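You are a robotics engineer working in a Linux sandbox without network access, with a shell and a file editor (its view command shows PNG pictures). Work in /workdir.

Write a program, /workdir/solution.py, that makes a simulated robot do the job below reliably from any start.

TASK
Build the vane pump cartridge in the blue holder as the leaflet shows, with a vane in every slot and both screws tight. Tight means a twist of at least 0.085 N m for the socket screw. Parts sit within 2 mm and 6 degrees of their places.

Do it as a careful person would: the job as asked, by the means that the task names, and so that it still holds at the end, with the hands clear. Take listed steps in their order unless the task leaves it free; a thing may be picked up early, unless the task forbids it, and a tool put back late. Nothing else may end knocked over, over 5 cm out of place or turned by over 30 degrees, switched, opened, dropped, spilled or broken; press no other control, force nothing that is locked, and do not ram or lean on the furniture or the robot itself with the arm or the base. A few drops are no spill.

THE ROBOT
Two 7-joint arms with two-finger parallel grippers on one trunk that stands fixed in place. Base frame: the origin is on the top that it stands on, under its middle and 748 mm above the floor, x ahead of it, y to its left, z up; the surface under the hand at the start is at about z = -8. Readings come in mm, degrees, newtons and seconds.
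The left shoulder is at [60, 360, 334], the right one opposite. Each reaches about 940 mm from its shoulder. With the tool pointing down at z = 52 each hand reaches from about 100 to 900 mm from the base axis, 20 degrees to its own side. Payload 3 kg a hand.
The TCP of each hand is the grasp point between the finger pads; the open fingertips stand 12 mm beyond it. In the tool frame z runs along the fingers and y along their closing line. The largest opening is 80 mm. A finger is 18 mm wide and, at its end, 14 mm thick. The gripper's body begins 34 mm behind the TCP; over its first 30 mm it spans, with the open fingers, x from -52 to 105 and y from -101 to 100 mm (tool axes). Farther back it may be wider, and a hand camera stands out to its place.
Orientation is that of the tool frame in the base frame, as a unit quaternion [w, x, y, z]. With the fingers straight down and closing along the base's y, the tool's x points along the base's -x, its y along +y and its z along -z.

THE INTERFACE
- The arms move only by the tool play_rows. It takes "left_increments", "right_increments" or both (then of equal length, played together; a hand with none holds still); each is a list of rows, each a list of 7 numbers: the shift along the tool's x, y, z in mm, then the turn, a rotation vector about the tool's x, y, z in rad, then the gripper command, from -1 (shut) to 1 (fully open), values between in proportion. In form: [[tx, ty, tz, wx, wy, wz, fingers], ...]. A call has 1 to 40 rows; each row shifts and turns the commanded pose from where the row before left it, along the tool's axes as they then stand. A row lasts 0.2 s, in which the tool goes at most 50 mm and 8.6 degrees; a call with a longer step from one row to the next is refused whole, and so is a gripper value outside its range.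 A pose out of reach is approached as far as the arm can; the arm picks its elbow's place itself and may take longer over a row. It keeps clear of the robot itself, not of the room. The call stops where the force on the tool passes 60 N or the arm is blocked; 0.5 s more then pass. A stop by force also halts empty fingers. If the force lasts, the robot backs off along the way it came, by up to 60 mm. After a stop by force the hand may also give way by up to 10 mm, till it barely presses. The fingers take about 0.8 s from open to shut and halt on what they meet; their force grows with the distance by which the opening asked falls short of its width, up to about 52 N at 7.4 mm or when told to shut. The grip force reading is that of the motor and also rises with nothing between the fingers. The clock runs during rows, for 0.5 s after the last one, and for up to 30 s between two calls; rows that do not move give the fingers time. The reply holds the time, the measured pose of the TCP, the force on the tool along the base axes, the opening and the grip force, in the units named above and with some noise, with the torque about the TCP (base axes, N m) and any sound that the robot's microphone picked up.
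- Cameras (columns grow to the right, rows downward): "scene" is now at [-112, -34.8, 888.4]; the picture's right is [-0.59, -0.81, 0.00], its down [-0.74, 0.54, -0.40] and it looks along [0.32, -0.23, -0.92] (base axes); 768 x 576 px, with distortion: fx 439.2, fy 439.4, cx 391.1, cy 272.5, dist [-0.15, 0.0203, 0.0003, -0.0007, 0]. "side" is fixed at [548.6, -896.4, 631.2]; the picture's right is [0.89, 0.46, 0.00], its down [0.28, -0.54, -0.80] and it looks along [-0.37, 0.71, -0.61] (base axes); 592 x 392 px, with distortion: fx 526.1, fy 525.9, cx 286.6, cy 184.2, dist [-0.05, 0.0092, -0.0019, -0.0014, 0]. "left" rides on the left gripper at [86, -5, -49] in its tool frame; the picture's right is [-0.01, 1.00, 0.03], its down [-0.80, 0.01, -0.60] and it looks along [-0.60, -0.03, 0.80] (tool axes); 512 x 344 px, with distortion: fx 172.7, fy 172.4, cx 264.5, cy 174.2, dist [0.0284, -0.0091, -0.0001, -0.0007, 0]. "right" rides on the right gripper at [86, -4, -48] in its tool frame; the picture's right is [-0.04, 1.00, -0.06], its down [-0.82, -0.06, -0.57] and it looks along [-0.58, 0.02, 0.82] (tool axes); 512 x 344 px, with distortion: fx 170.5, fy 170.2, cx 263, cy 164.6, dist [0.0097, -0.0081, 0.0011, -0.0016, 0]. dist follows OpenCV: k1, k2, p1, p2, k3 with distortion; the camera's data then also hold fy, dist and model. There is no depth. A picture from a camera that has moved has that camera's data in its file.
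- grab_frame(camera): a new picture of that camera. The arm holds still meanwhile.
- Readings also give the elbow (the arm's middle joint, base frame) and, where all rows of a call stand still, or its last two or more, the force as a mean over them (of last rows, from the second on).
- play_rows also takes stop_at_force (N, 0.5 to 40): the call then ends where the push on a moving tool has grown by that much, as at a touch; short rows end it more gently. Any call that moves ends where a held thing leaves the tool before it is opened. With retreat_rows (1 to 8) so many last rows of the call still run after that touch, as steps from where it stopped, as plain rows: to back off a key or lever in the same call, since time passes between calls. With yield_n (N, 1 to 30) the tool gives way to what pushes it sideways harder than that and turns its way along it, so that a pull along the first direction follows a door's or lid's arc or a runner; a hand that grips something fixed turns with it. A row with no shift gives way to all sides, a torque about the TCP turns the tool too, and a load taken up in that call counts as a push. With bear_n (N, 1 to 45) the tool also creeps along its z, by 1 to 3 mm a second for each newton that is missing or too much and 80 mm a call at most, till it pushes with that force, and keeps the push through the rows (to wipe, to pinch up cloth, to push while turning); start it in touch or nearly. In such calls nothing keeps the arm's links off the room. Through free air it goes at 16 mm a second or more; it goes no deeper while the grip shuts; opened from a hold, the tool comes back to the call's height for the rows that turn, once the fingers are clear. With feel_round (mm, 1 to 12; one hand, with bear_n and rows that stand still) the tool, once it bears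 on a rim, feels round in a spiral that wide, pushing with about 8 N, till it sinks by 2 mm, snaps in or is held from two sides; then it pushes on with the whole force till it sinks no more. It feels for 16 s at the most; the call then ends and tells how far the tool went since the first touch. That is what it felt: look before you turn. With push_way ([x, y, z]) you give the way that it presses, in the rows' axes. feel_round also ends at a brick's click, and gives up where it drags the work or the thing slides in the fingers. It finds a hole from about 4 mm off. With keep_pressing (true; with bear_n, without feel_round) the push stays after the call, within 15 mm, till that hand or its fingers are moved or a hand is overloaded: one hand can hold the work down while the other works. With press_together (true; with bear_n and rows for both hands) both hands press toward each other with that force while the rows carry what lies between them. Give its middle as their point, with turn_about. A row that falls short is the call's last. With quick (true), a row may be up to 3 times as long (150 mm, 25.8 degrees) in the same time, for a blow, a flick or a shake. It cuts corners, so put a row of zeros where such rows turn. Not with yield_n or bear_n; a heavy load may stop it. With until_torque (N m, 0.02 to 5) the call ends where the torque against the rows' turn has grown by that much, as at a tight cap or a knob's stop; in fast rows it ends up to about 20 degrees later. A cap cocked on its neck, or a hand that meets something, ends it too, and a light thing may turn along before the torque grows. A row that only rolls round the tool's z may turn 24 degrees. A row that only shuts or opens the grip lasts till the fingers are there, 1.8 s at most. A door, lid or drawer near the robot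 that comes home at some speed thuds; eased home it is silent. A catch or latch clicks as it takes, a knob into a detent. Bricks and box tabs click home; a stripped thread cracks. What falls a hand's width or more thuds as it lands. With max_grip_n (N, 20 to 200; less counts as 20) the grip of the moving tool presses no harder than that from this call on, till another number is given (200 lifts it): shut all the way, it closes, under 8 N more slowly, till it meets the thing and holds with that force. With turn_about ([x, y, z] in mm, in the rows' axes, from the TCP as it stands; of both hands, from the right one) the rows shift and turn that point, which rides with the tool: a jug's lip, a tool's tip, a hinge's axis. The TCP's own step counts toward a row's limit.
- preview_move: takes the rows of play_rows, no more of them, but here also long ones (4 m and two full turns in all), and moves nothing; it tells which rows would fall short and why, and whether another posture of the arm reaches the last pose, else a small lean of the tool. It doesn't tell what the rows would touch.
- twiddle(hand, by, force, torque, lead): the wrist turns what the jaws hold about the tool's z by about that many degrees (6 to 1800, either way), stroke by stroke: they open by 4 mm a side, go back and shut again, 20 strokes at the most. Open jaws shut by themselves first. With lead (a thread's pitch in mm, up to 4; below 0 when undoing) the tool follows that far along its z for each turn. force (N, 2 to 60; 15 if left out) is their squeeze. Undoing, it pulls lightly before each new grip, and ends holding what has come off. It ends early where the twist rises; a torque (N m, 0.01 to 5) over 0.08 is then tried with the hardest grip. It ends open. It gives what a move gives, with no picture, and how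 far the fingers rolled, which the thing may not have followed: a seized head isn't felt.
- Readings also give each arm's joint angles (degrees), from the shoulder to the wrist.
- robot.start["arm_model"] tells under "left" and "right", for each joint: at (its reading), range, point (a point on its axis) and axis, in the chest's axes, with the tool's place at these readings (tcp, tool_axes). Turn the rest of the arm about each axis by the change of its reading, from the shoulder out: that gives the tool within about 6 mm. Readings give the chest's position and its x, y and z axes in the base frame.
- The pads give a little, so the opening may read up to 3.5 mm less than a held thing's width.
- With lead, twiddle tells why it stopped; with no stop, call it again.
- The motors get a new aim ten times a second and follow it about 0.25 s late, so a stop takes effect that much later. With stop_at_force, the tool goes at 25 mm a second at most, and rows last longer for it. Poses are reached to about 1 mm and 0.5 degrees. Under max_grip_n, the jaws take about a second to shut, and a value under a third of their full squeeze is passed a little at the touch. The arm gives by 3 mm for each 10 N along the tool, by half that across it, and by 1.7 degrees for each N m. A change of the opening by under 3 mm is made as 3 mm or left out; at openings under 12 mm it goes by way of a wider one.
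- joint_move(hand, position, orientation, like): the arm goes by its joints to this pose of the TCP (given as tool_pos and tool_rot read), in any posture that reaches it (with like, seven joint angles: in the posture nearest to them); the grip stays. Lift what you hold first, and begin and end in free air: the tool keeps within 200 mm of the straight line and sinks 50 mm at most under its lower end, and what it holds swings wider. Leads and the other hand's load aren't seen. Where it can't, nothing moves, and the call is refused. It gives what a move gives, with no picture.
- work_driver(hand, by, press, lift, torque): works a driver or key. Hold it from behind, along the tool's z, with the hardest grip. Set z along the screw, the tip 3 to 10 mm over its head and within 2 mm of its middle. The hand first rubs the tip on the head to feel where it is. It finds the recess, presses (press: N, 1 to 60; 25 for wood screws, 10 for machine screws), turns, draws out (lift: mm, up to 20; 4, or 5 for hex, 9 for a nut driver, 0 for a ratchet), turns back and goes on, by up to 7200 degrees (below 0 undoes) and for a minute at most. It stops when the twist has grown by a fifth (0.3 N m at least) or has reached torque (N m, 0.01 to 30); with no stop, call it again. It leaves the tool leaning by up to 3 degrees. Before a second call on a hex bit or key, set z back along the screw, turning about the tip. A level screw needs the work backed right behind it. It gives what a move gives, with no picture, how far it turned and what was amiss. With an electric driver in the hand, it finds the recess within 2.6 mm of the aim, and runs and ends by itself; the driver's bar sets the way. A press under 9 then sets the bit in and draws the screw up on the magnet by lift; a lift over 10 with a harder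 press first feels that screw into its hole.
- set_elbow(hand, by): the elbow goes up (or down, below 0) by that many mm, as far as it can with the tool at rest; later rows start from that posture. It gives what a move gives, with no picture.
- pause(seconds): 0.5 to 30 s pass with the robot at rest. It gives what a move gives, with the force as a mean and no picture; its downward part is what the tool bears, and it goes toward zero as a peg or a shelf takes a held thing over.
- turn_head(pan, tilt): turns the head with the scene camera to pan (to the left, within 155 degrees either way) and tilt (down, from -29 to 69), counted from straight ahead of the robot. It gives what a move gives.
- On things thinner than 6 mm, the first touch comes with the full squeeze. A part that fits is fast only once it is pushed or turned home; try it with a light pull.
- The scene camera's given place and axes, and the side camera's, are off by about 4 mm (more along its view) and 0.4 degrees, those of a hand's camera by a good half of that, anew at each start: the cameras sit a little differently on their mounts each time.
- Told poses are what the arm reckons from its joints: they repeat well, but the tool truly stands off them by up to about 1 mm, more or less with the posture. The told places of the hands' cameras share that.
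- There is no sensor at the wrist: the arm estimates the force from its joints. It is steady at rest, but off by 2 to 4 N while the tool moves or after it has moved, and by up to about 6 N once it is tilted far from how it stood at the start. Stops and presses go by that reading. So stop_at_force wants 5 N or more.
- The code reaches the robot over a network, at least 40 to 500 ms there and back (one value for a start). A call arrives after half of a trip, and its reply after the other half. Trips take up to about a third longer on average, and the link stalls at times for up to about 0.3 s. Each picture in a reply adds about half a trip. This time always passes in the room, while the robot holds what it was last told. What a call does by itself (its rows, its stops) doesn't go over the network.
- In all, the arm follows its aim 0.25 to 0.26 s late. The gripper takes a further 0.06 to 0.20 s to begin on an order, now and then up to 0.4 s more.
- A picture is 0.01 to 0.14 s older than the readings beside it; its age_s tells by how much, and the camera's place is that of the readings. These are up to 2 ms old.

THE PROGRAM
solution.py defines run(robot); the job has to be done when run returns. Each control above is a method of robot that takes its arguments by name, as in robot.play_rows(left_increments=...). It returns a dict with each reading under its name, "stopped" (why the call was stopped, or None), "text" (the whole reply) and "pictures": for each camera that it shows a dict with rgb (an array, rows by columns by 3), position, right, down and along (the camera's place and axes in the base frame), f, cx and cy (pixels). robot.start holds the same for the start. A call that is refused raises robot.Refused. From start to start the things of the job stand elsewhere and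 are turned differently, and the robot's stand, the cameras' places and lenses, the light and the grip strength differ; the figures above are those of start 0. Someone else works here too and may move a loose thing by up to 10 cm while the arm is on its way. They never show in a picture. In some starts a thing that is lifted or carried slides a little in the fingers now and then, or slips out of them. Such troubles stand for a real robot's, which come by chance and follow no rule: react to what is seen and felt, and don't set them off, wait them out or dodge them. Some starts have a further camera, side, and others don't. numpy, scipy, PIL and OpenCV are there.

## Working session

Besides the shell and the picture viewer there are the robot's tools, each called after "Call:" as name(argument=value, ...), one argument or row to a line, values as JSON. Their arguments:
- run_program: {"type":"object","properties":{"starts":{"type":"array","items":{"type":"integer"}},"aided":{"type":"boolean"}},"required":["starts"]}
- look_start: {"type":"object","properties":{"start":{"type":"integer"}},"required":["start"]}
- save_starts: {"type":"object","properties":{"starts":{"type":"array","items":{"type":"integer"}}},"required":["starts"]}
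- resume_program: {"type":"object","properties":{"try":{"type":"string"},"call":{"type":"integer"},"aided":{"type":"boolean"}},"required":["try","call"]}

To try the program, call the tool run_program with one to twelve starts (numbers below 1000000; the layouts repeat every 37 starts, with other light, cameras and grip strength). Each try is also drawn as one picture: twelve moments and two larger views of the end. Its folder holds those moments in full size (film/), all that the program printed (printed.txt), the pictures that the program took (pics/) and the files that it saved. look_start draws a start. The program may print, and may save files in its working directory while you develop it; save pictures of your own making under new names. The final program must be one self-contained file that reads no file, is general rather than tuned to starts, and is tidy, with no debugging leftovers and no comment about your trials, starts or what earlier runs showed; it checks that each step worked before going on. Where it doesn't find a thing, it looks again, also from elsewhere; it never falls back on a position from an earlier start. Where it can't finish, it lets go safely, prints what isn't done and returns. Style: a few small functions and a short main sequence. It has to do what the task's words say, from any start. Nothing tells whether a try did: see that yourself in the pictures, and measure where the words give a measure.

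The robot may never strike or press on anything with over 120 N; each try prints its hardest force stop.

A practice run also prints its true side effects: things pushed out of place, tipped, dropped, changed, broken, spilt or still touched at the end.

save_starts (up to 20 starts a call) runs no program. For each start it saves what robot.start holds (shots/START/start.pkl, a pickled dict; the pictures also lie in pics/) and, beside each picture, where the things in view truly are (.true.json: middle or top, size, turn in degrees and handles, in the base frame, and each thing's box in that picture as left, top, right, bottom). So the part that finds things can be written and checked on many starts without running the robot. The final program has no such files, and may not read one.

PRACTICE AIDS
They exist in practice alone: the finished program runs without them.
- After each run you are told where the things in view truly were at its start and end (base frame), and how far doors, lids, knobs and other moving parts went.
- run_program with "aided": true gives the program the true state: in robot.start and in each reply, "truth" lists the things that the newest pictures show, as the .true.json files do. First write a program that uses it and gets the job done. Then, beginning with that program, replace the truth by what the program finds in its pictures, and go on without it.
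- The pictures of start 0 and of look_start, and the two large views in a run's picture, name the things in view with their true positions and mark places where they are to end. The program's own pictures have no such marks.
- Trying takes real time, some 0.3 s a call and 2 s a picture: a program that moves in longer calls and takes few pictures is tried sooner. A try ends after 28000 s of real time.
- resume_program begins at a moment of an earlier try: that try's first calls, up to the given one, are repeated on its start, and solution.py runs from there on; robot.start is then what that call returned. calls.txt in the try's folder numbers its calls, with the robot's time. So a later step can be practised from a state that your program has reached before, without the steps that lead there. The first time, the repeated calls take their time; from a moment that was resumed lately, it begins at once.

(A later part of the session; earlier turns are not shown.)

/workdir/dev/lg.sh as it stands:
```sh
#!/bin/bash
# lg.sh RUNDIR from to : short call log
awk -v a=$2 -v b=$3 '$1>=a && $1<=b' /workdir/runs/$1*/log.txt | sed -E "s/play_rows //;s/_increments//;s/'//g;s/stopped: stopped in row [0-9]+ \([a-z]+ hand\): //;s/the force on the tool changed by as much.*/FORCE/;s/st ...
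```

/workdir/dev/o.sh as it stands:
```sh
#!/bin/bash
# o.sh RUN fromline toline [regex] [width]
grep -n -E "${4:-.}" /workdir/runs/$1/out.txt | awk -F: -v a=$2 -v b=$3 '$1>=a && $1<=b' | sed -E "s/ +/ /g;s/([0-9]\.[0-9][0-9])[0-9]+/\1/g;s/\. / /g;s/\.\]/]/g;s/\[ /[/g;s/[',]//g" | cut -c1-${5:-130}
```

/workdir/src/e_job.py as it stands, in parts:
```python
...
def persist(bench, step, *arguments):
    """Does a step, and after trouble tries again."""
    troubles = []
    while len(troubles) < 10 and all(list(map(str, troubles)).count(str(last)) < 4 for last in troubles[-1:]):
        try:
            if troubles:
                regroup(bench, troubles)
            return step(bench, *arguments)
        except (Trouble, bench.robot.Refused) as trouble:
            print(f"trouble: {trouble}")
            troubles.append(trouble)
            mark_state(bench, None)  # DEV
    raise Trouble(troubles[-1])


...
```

Call:
run_program(
  starts=[12,17,26,33,22,0,8,3],
  aided=true,
)

```text
start 12: the program ran to its end; ended at 338 s after 237 calls; force stops 0; side effects: vp ring is still touched; picture: runs/040_start12/film.png
truly, at the start (base frame, mm): notched port plate middle [153.0, 0.0, 2.0], turned 59.0 degrees; slotted rotor middle [201.0, -268.0, 7.0], turned -31.0 degrees; cam ring middle [-86.0, -77.0, 7.0], turned 135.0 degrees; hubbed pressure plate middle [136.0, -162.0, 8.0], turned 86.0 degrees; vane middle [412.0, -282.0, 12.0], turned -124.0 degrees; vane middle [442.0, -302.0, 12.0], turned -124.0 degrees; vane middle [471.0, -323.0, 12.0], turned -124.0 degrees; vane middle [501.0, -343.0, 12.0], turned -124.0 degrees; vane middle [432.0, -252.0, 12.0], turned -124.0 degrees; vane middle [462.0, -273.0, 12.0], turned -124.0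 degrees; vane middle [492.0, -293.0, 12.0], turned -124.0 degrees; vane middle [521.0, -313.0, 12.0], turned -124.0 degrees; dowel pin middle [475.0, -78.0, 23.0], turned 156.0 degrees; dowel pin middle [489.0, -109.0, 23.0], turned 11.0 degrees; socket screw middle [502.0, -141.0, 26.0], turned -59.0 degrees; socket screw middle [516.0, -172.0, 26.0], turned 47.0 degrees
truly, at the end (base frame, mm): notched port plate middle [309.0, -152.0, 14.0], turned -40.0 degrees; slotted rotor middle [309.0, -152.0, 33.0], turned -40.0 degrees; cam ring middle [-114.0, -125.0, 57.0], turned 135.0 degrees; hubbed pressure plate middle [136.0, -162.0, 8.0], turned 86.0 degrees; vane middle [412.0, -282.0, 12.0], turned -124.0 degrees; vane middle [442.0, -302.0, 12.0], turned -124.0 degrees; vane middle [471.0, -323.0, 12.0], turned -124.0 degrees; vane middle [501.0, -343.0, 12.0], turned -124.0 degrees; vane middle [432.0, -252.0, 12.0], turned -124.0 degrees; vane middle [462.0, -273.0, 12.0], turned -124.0 degrees; vane middle [492.0, -293.0, 12.0], turned -124.0 degrees; vane middle [521.0, -313.0, 12.0], turned -124.0 degrees; dowel pin middle [335.0, -151.0, 30.0], turned 107.0 degrees; socket screw middle [502.0, -141.0, 26.0], turned -59.0 degrees; socket screw middle [516.0, -172.0, 26.0], turned 47.0 degrees

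start 17: the program ran to its end; ended at 3346 s after 1855 calls; force stops 2, the hardest at 72 N; side effects: the hand isn't clear of vp screw0; picture: runs/040_start17/film.png
truly, at the start (base frame, mm): notched port plate middle [165.0, 54.0, 4.0], turned 61.0 degrees; slotted rotor middle [6.0, 150.0, 8.0], turned -105.0 degrees; cam ring middle [126.0, 182.0, 9.0], turned -170.0 degrees; hubbed pressure plate middle [286.0, 29.0, 10.0], turned 70.0 degrees; vane middle [84.0, -212.0, 13.0], turned -110.0 degrees; vane middle [118.0, -224.0, 13.0], turned -110.0 degrees; vane middle [152.0, -236.0, 13.0], turned -110.0 degrees; vane middle [186.0, -248.0, 13.0], turned -110.0 degrees; vane middle [96.0, -178.0, 13.0], turned 73.0 degrees; vane middle [130.0, -190.0, 13.0], turned -110.0 degrees; vane middle [164.0, -202.0, 13.0], turned -110.0 degrees; vane middle [198.0, -214.0, 13.0], turned -110.0 degrees; dowel pin middle [362.0, -56.0, 25.0], turned 174.0 degrees; dowel pin middle [373.0, -88.0, 25.0], turned -67.0 degrees; socket screw middle [384.0, -120.0, 27.0], turned -58.0 degrees; socket screw middle [395.0, -153.0, 27.0], turned -133.0 degrees
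truly, at the end (base frame, mm): notched port plate middle [211.0, -55.0, 16.0], turned -49.0 degrees; slotted rotor middle [212.0, -54.0, 34.0], turned -50.0 degrees; cam ring middle [211.0, -55.0, 35.0], turned 130.0 degrees; hubbed pressure plate middle [287.0, 30.0, 10.0], turned 71.0 degrees; vane middle [84.0, -212.0, 13.0], turned -110.0 degrees; vane middle [118.0, -224.0, 13.0], turned -110.0 degrees; vane middle [152.0, -236.0, 13.0], turned -110.0 degrees; vane middle [207.0, -41.0, 34.0], turned -73.0 degrees; vane middle [96.0, -178.0, 13.0], turned 73.0 degrees; vane middle [130.0, -190.0, 13.0], turned -110.0 degrees; vane middle [229.0, -110.0, 20.0], turned -74.0 degrees; vane middle [219.0, -42.0, 34.0], turned -119.0 degrees; dowel pin middle [236.0, -58.0, 32.0], turned 105.0 degrees; dowel pin middle [186.0, -52.0, 32.0], turned 116.0 degrees; socket screw middle [392.0, -122.0, 27.0], turned -62.0 degrees; socket screw middle [401.0, -154.0, 27.0], turned -137.0 degrees

start 26: the program ran to its end; ended at 2193 s after 1241 calls; force stops 0; side effects: none; picture: runs/040_start26/film.png
truly, at the start (base frame, mm): notched port plate middle [120.0, 240.0, 0.0], turned 116.0 degrees; slotted rotor middle [412.0, -17.0, 4.0], turned -94.0 degrees; cam ring middle [262.0, 98.0, 5.0], turned -155.0 degrees; hubbed pressure plate middle [386.0, 192.0, 6.0], turned -132.0 degrees; vane middle [169.0, -196.0, 9.0], turned -168.0 degrees; vane middle [177.0, -231.0, 9.0], turned -168.0 degrees; vane middle [184.0, -266.0, 9.0], turned -168.0 degrees; vane middle [192.0, -301.0, 9.0], turned -168.0 degrees; vane middle [205.0, -188.0, 9.0], turned -168.0 degrees; vane middle [212.0, -223.0, 9.0], turned -170.0 degrees; vane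 middle [220.0, -259.0, 9.0], turned -168.0 degrees; vane middle [227.0, -294.0, 9.0], turned -168.0 degrees; dowel pin middle [359.0, -148.0, 21.0], turned 120.0 degrees; dowel pin middle [369.0, -180.0, 21.0], turned 128.0 degrees; socket screw middle [380.0, -213.0, 23.0], turned 99.0 degrees; socket screw middle [390.0, -245.0, 23.0], turned 21.0 degrees
truly, at the end (base frame, mm): notched port plate middle [294.0, -40.0, 12.0], turned -83.0 degrees; slotted rotor middle [295.0, -39.0, 30.0], turned 6.0 degrees; cam ring middle [294.0, -39.0, 31.0], turned -83.0 degrees; hubbed pressure plate middle [294.0, -39.0, 56.0], turned -83.0 degrees; vane middle [169.0, -196.0, 9.0], turned -168.0 degrees; vane middle [177.0, -231.0, 9.0], turned -168.0 degrees; vane middle [184.0, -266.0, 9.0], turned -168.0 degrees; vane middle [192.0, -301.0, 9.0], turned -168.0 degrees; vane middle [291.0, -53.0, 30.0], turned -107.0 degrees; vane middle [301.0, -51.0, 30.0], turned -62.0 degrees; vane middle [299.0, -26.0, 30.0], turned -106.0 degrees; vane middle [227.0, -294.0, 9.0], turned -168.0 degrees; dowel pin middle [314.0, -56.0, 28.0], turned -176.0 degrees; socket screw middle [291.0, -15.0, 41.0], turned -129.0 degrees; socket screw middle [390.0, -245.0, 23.0], turned 21.0 degrees; t-handle hex key middle [404.0, -291.0, 40.0], turned 17.0 degrees

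start 33: the program ran to its end; ended at 755 s after 431 calls; force stops 0; side effects: vp pin1 is still touched; picture: runs/040_start33/film.png
truly, at the start (base frame, mm): notched port plate middle [163.0, 99.0, 5.0], turned -6.0 degrees; slotted rotor middle [100.0, -14.0, 10.0], turned 18.0 degrees; cam ring middle [-57.0, -96.0, 10.0], turned 131.0 degrees; hubbed pressure plate middle [287.0, -24.0, 11.0], turned 102.0 degrees; vane middle [235.0, -324.0, 15.0], turned -126.0 degrees; vane middle [256.0, -295.0, 15.0], turned 58.0 degrees; vane middle [285.0, -316.0, 15.0], turned -126.0 degrees; vane middle [314.0, -337.0, 15.0], turned -126.0 degrees; vane middle [344.0, -359.0, 15.0], turned -126.0 degrees; dowel pin middle [348.0, -123.0, 26.0], turned -116.0 degrees; dowel pin middle [374.0, -145.0, 26.0], turned -37.0 degrees; socket screw middle [400.0, -167.0, 29.0], turned -47.0 degrees; socket screw middle [426.0, -188.0, 29.0], turned -117.0 degrees; leaflet middle [433.0, 107.0, 137.0], turned -51.0 degrees; t-handle hex key middle [462.0, -218.0, 45.0], turned 50.0 degrees; pin block middle [403.0, -169.0, 12.0], turned -39.0 degrees
truly, at the end (base frame, mm): notched port plate middle [236.0, -175.0, 17.0], turned -44.0 degrees; slotted rotor middle [100.0, -14.0, 10.0], turned 18.0 degrees; cam ring middle [-57.0, -96.0, 10.0], turned 131.0 degrees; hubbed pressure plate middle [287.0, -24.0, 11.0], turned 102.0 degrees; vane middle [235.0, -324.0, 15.0], turned -126.0 degrees; vane middle [256.0, -295.0, 15.0], turned 58.0 degrees; vane middle [285.0, -316.0, 15.0], turned -126.0 degrees; vane middle [314.0, -337.0, 15.0], turned -126.0 degrees; vane middle [344.0, -359.0, 15.0], turned -126.0 degrees; dowel pin middle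 [261.0, -176.0, 33.0], turned 101.0 degrees; dowel pin middle [423.0, -138.0, 170.0], turned 19.0 degrees; socket screw middle [400.0, -165.0, 29.0], turned -48.0 degrees; socket screw middle [426.0, -187.0, 29.0], turned -118.0 degrees; t-handle hex key middle [461.0, -217.0, 45.0], turned 50.0 degrees; pin block middle [403.0, -168.0, 12.0], turned -40.0 degrees; leaflet middle [433.0, 107.0, 137.0], turned -51.0 degrees

start 22: the program ran to its end; ended at 998 s after 586 calls; force stops 1, the hardest at 75 N; side effects: vp vane3 is still touched; picture: runs/040_start22/film.png
truly, at the start (base frame, mm): notched port plate middle [158.0, -28.0, 5.0], turned -69.0 degrees; slotted rotor middle [163.0, 131.0, 10.0], turned 118.0 degrees; cam ring middle [346.0, -163.0, 10.0], turned 75.0 degrees; hubbed pressure plate middle [298.0, -29.0, 11.0], turned -164.0 degrees; vane middle [224.0, -400.0, 15.0], turned -171.0 degrees; vane middle [230.0, -435.0, 15.0], turned -171.0 degrees; vane middle [236.0, -471.0, 15.0], turned -171.0 degrees; vane middle [242.0, -506.0, 15.0], turned -171.0 degrees; vane middle [260.0, -394.0, 15.0], turned -171.0 degrees; vane middle [266.0, -430.0, 15.0], turned 10.0 degrees; vane middle [271.0, -465.0, 15.0], turned -171.0 degrees; vane middle [277.0, -501.0, 15.0], turned -171.0 degrees; dowel pin middle [422.0, -328.0, 26.0], turned 134.0 degrees; dowel pin middle [408.0, -359.0, 26.0], turned 65.0 degrees; socket screw middle [394.0, -390.0, 28.0], turned -146.0 degrees; socket screw middle [380.0, -421.0, 28.0], turned -73.0 degrees
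truly, at the end (base frame, mm): notched port plate middle [228.0, -189.0, 17.0], turned -86.0 degrees; slotted rotor middle [228.0, -190.0, 36.0], turned 95.0 degrees; cam ring middle [228.0, -189.0, 36.0], turned 94.0 degrees; hubbed pressure plate middle [298.0, -29.0, 11.0], turned -164.0 degrees; vane middle [225.0, -415.0, 15.0], turned -168.0 degrees; vane middle [233.0, -450.0, 15.0], turned -168.0 degrees; vane middle [241.0, -486.0, 15.0], turned -168.0 degrees; vane middle [419.0, -200.0, 211.0], turned 30.0 degrees; vane middle [261.0, -408.0, 15.0], turned -168.0 degrees; vane middle [269.0, -443.0, 15.0], turned 12.0 degrees; vane middle [276.0, -478.0, 15.0], turned -168.0 degrees; vane middle [283.0, -513.0, 15.0], turned -168.0 degrees; dowel pin middle [246.0, -206.0, 33.0], turned -66.0 degrees; dowel pin middle [209.0, -172.0, 33.0], turned -22.0 degrees; socket screw middle [395.0, -390.0, 28.0], turned -146.0 degrees; socket screw middle [381.0, -421.0, 28.0], turned -73.0 degrees

start 0: the program ran to its end; ended at 1666 s after 1125 calls; force stops 1, the hardest at 60 N; side effects: none; picture: runs/040_start0/film.png
truly, at the start (base frame, mm): notched port plate middle [58.0, -137.0, -1.0], turned 154.0 degrees; slotted rotor middle [173.0, -261.0, 4.0], turned 164.0 degrees; cam ring middle [218.0, -117.0, 4.0], turned 91.0 degrees; hubbed pressure plate middle [459.0, -220.0, 5.0], turned 108.0 degrees; vane middle [250.0, -468.0, 9.0], turned -103.0 degrees; vane middle [285.0, -476.0, 9.0], turned -103.0 degrees; vane middle [320.0, -484.0, 9.0], turned -103.0 degrees; vane middle [355.0, -492.0, 9.0], turned -103.0 degrees; vane middle [258.0, -433.0, 9.0], turned -103.0 degrees; vane middle [293.0, -441.0,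 9.0], turned -103.0 degrees; vane middle [328.0, -449.0, 9.0], turned -107.0 degrees; vane middle [363.0, -457.0, 9.0], turned -103.0 degrees; dowel pin middle [399.0, -278.0, 20.0], turned -7.0 degrees; dowel pin middle [423.0, -301.0, 20.0], turned 116.0 degrees; socket screw middle [447.0, -325.0, 22.0], turned -147.0 degrees; socket screw middle [471.0, -349.0, 22.0], turned 71.0 degrees
truly, at the end (base frame, mm): notched port plate middle [275.0, -218.0, 11.0], turned -51.0 degrees; slotted rotor middle [276.0, -218.0, 30.0], turned 130.0 degrees; cam ring middle [276.0, -218.0, 30.0], turned 129.0 degrees; hubbed pressure plate middle [276.0, -219.0, 55.0], turned -50.0 degrees; vane middle [246.0, -466.0, 9.0], turned -104.0 degrees; vane middle [290.0, -214.0, 30.0], turned 17.0 degrees; vane middle [282.0, -206.0, 30.0], turned -118.0 degrees; vane middle [351.0, -492.0, 9.0], turned -104.0 degrees; vane middle [254.0, -431.0, 9.0], turned -104.0 degrees; vane middle [288.0, -224.0, 30.0], turned -28.0 degrees; vane middle [324.0, -448.0, 9.0], turned -108.0 degrees; vane middle [359.0, -457.0, 9.0], turned -104.0 degrees; dowel pin middle [301.0, -222.0, 27.0], turned -15.0 degrees; dowel pin middle [251.0, -215.0, 27.0], turned 127.0 degrees; socket screw middle [291.0, -237.0, 40.0], turned -177.0 degrees; socket screw middle [470.0, -347.0, 22.0], turned 71.0 degrees

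start 8: the program ran to its end; ended at 3618 s after 1923 calls; force stops 0; side effects: vp vane4 was dropped, not set down; picture: runs/040_start8/film.png
truly, at the start (base frame, mm): notched port plate middle [381.0, 264.0, -2.0], turned -24.0 degrees; slotted rotor middle [420.0, 149.0, 2.0], turned -93.0 degrees; cam ring middle [287.0, 347.0, 3.0], turned -178.0 degrees; hubbed pressure plate middle [232.0, 146.0, 4.0], turned -5.0 degrees; vane middle [183.0, -76.0, 7.0], turned 179.0 degrees; vane middle [181.0, -112.0, 7.0], turned 176.0 degrees; vane middle [179.0, -147.0, 7.0], turned 176.0 degrees; vane middle [176.0, -183.0, 7.0], turned 176.0 degrees; vane middle [219.0, -78.0, 7.0], turned 176.0 degrees; vane middle [217.0, -114.0, 7.0], turned 176.0 degrees; vane middle [215.0, -150.0, 7.0], turned 176.0 degrees; vane middle [212.0, -186.0, 7.0], turned 176.0 degrees; dowel pin middle [310.0, -178.0, 19.0], turned 17.0 degrees; dowel pin middle [334.0, -202.0, 19.0], turned -97.0 degrees; socket screw middle [357.0, -227.0, 21.0], turned 114.0 degrees; socket screw middle [381.0, -251.0, 21.0], turned -45.0 degrees
truly, at the end (base frame, mm): notched port plate middle [271.0, 21.0, 10.0], turned -89.0 degrees; slotted rotor middle [271.0, 22.0, 28.0], turned -1.0 degrees; cam ring middle [272.0, 21.0, 29.0], turned 91.0 degrees; hubbed pressure plate middle [232.0, 146.0, 4.0], turned -5.0 degrees; vane middle [183.0, -76.0, 7.0], turned 179.0 degrees; vane middle [181.0, -112.0, 7.0], turned 176.0 degrees; vane middle [179.0, -148.0, 7.0], turned 176.0 degrees; vane middle [176.0, -184.0, 7.0], turned 176.0 degrees; vane middle [232.0, -47.0, -8.0], turned -87.0 degrees; vane middle [217.0, -114.0, 7.0], turned 176.0 degrees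; vane middle [214.0, -150.0, 7.0], turned 176.0 degrees; vane middle [212.0, -186.0, 7.0], turned 176.0 degrees; dowel pin middle [289.0, 3.0, 26.0], turned 50.0 degrees; dowel pin middle [254.0, 40.0, 26.0], turned 16.0 degrees; socket screw middle [357.0, -227.0, 21.0], turned 114.0 degrees; socket screw middle [381.0, -251.0, 21.0], turned -45.0 degrees

start 3: the program ran to its end; ended at 1866 s after 1095 calls; force stops 0; side effects: none; picture: runs/040_start3/film.png
truly, at the start (base frame, mm): notched port plate middle [204.0, -241.0, 5.0], turned -173.0 degrees; slotted rotor middle [154.0, 117.0, 10.0], turned 0.0 degrees; cam ring middle [148.0, -41.0, 10.0], turned -98.0 degrees; hubbed pressure plate middle [30.0, 171.0, 11.0], turned -151.0 degrees; vane middle [281.0, -256.0, 15.0], turned -171.0 degrees; vane middle [287.0, -292.0, 15.0], turned -171.0 degrees; vane middle [292.0, -328.0, 15.0], turned -171.0 degrees; vane middle [298.0, -363.0, 15.0], turned -171.0 degrees; vane middle [316.0, -251.0, 15.0], turned -171.0 degrees; vane middle [322.0, -286.0, 15.0], turned -171.0 degrees; vane middle [328.0, -322.0, 15.0], turned -171.0 degrees; vane middle [333.0, -357.0, 15.0], turned -171.0 degrees; dowel pin middle [418.0, -168.0, 26.0], turned -57.0 degrees; dowel pin middle [442.0, -192.0, 26.0], turned -60.0 degrees; socket screw middle [466.0, -216.0, 29.0], turned 30.0 degrees; socket screw middle [491.0, -240.0, 29.0], turned -171.0 degrees
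truly, at the end (base frame, mm): notched port plate middle [232.0, -113.0, 17.0], turned -45.0 degrees; slotted rotor middle [232.0, -113.0, 36.0], turned -45.0 degrees; cam ring middle [232.0, -113.0, 36.0], turned 136.0 degrees; hubbed pressure plate middle [233.0, -113.0, 61.0], turned 135.0 degrees; vane middle [246.0, -107.0, 36.0], turned -158.0 degrees; vane middle [286.0, -291.0, 15.0], turned -171.0 degrees; vane middle [292.0, -327.0, 15.0], turned -171.0 degrees; vane middle [298.0, -362.0, 15.0], turned -171.0 degrees; vane middle [237.0, -100.0, 36.0], turned 68.0 degrees; vane middle [206.0, -169.0, 0.0], turned -115.0 degrees; vane middle [328.0, -321.0, 15.0], turned -171.0 degrees; vane middle [333.0, -357.0, 15.0], turned -171.0 degrees; dowel pin middle [257.0, -113.0, 33.0], turned -147.0 degrees; dowel pin middle [207.0, -112.0, 33.0], turned -15.0 degrees; socket screw middle [215.0, -95.0, 47.0], turned 16.0 degrees; socket screw middle [488.0, -236.0, 29.0], turned -171.0 degrees
```

```bash
cd /workdir; for s in 12 33 22 0 26 3; do echo "== $s"; dev/o.sh 040_start$s 1 2000 'trouble|GIVE|EXC' 90 | grep -v slipped | sed 's/trouble: //;s/the //g' | awk -F: '{k=$2; if(k!=p)print; p=k}' | head -9; done
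```

```text
== 12
65:left hand finds no way to [314 3 40]
66:left hand finds no way to [222 -6 40]
67:left hand finds no way to [322 -6 40]
68:left hand finds no way to [226 -3 40]
69:left hand finds no way to [222 -31 40]
70:left hand finds no way to [339 -22 40]
71:left hand finds no way to [217 -6 40]
72:left hand finds no way to [226 -28 40]
73:left hand finds no way to [217 -31 40]
== 33
47:fingers closed to 0.0 mm on lying dowel
87:GIVEUP dowel 2
88:EXC persist:1366 < put:1599 < _run:1610 < run:1549 Trouble(Missing(fingers closed t
== 22
102:fingers closed to 29.0 mm on flat vane
108:fingers closed to 0.0 mm on flat vane
125:vane cannot be put down
129:GIVEUP vane 4
130:EXC persist:1366 < put:1599 < _run:1613 < run:1549 Trouble(Trouble(vane cannot be 
== 0
== 26
81:cam ring is not where it was
129:fingers closed to 0.0 mm on flat vane
195:fingers closed to 0.0 mm on screw
== 3
104:no hand can take flat vane
125:GIVEUP vane 6
138:no hand can take flat vane
```

```bash
cd /workdir; dev/o.sh 040_start33 36 55 . 120; n=$(ls runs/040_start33/s*.pkl | sed -n 4p | grep -o '[0-9]*.pkl' | sed 's/.pkl//;s/^0*//'); dev/lg.sh 040_start33 $((n-9)) $n "" 260
```

```text
36: spot (1.67 lying dowel 288 -162 12 -80 -1 0) (0.81 lying dowel 285 -144 11 -79 0 0) (0.53 lying dowel 271 -178 60 1 
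37:FALLEN lying dowel 149 [288 -162 12 -80] sq err [-0 1 1] 90
38:plan lying dowel inf False
39:plan lying dowel 9.9 (right False [-22.0 2.0 150.0 0.0])
40: held 3.7 [-0.1 -8.9 0.1 0.2]
41:#170#173#176#179 spot (1.58 lying dowel 224 77 0 16 1 0) (0.78 lying dowel 208 72 1 16 0 0) (0.66 lying dowel 106 -8 
42: spot (1.58 lying dowel 224 77 0 16 1 0) (0.77 lying dowel 208 72 1 16 0 0)
43:FALLEN lying dowel 179 [224 77 0 16] sq err [1 0 1] 90
44:plan lying dowel 5.0 (right False [-10.0 0.0 0.0 0.0])
45: held 3.4 [-0 0 0 -0.2]
46: meet [430 -150 170 120 -45 0] [416 -126 185 -150 0 45]
47:trouble: the fingers closed to 0.0 mm on the lying dowel
48:survey {vane : (0.33 290 -342 -34) pin b: (0.71 404 -166 -40) press: (0.51 286 -20 -80) cam r: (0.52 -62 -94 -50) rot
49:survey {vane : (0.33 290 -342 -34) pin b: (0.71 404 -166 -40) press: (0.52 288 -16 -80) cam r: (0.52 -62 -94 -50) rot
50:survey {vane : (0.47 290 -344 -36) pin b: (0.71 404 -166 -40) press: (0.53 286 -24 -80) cam r: (0.52 -62 -94 -50) rot
51:#227survey {vane : (0.68 290 -338 -36) pin b: (0.71 404 -166 -40) press: (0.53 286 -24 -80) cam r: (0.52 -62 -94 -50)
52:#237#240#243#246 spot (1.46 lying dowel 444 -400 1 46 -1 0) (0.82 lying dowel 352 -373 12 56 2 0) (0.79 lying dowel 3
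53: spot (1.48 lying dowel 444 -400 1 46 -1 0) (0.56 lying dowel 428 -417 0 45 -2 0)
54:FALLEN lying dowel 246 [444 -400 0 46] sq err [1 0 1] 90
55:plan lying dowel 1.9 (right False [-10.0 0.0 0.0 0.0])
128 209.9 {left: 17} [390.4, -188.3, 80.7] [1.4, 1.7, -1.2] 17.0 {} 
129 None grab_frame {camera: left} {taken: } 
130 None preview_move {left: 4} ok
131 211.8 {left: 3} [375.1, -144.3, 81.2] [1.2, -0.6, -2.3] 17.0 {} 
132 213.0 {left: 3} [374.5, -145.4, 66.8] [0.8, -0.1, 0.6] 17.0 {} 
133 214.9 {left: 6, saf: 10} [374.7, -145.2, 45.1] [1.0, -0.3, -0.2] 17.0 {} 
134 216.5 {left: 3} [374.6, -145.2, 45.1] [0.9, -0.5, 0.0] 3.7 {} 
135 218.0 {left: 4} [374.6, -143.7, 85.2] [1.2, 1.1, -0.3] 3.7 {} 
136 None preview_move {left: 20} ok
137 220.0 {left: 6} [321.6, -156.8, 134.0] [1.0, -1.5, -1.3] 17.7 {stopped: the held thing left the tool (forced)} 
```

```bash
cd /workdir && ls && wc -l src/*.py
```

```text
dev
out
pics
runs
shots
solution.py
src
src_ctx4
src_old
start0
  341 src/a_vision.py
  165 src/b_arm.py
  209 src/c_bench.py
  246 src/d_find.py
  523 src/e_job.py
 1484 total
```

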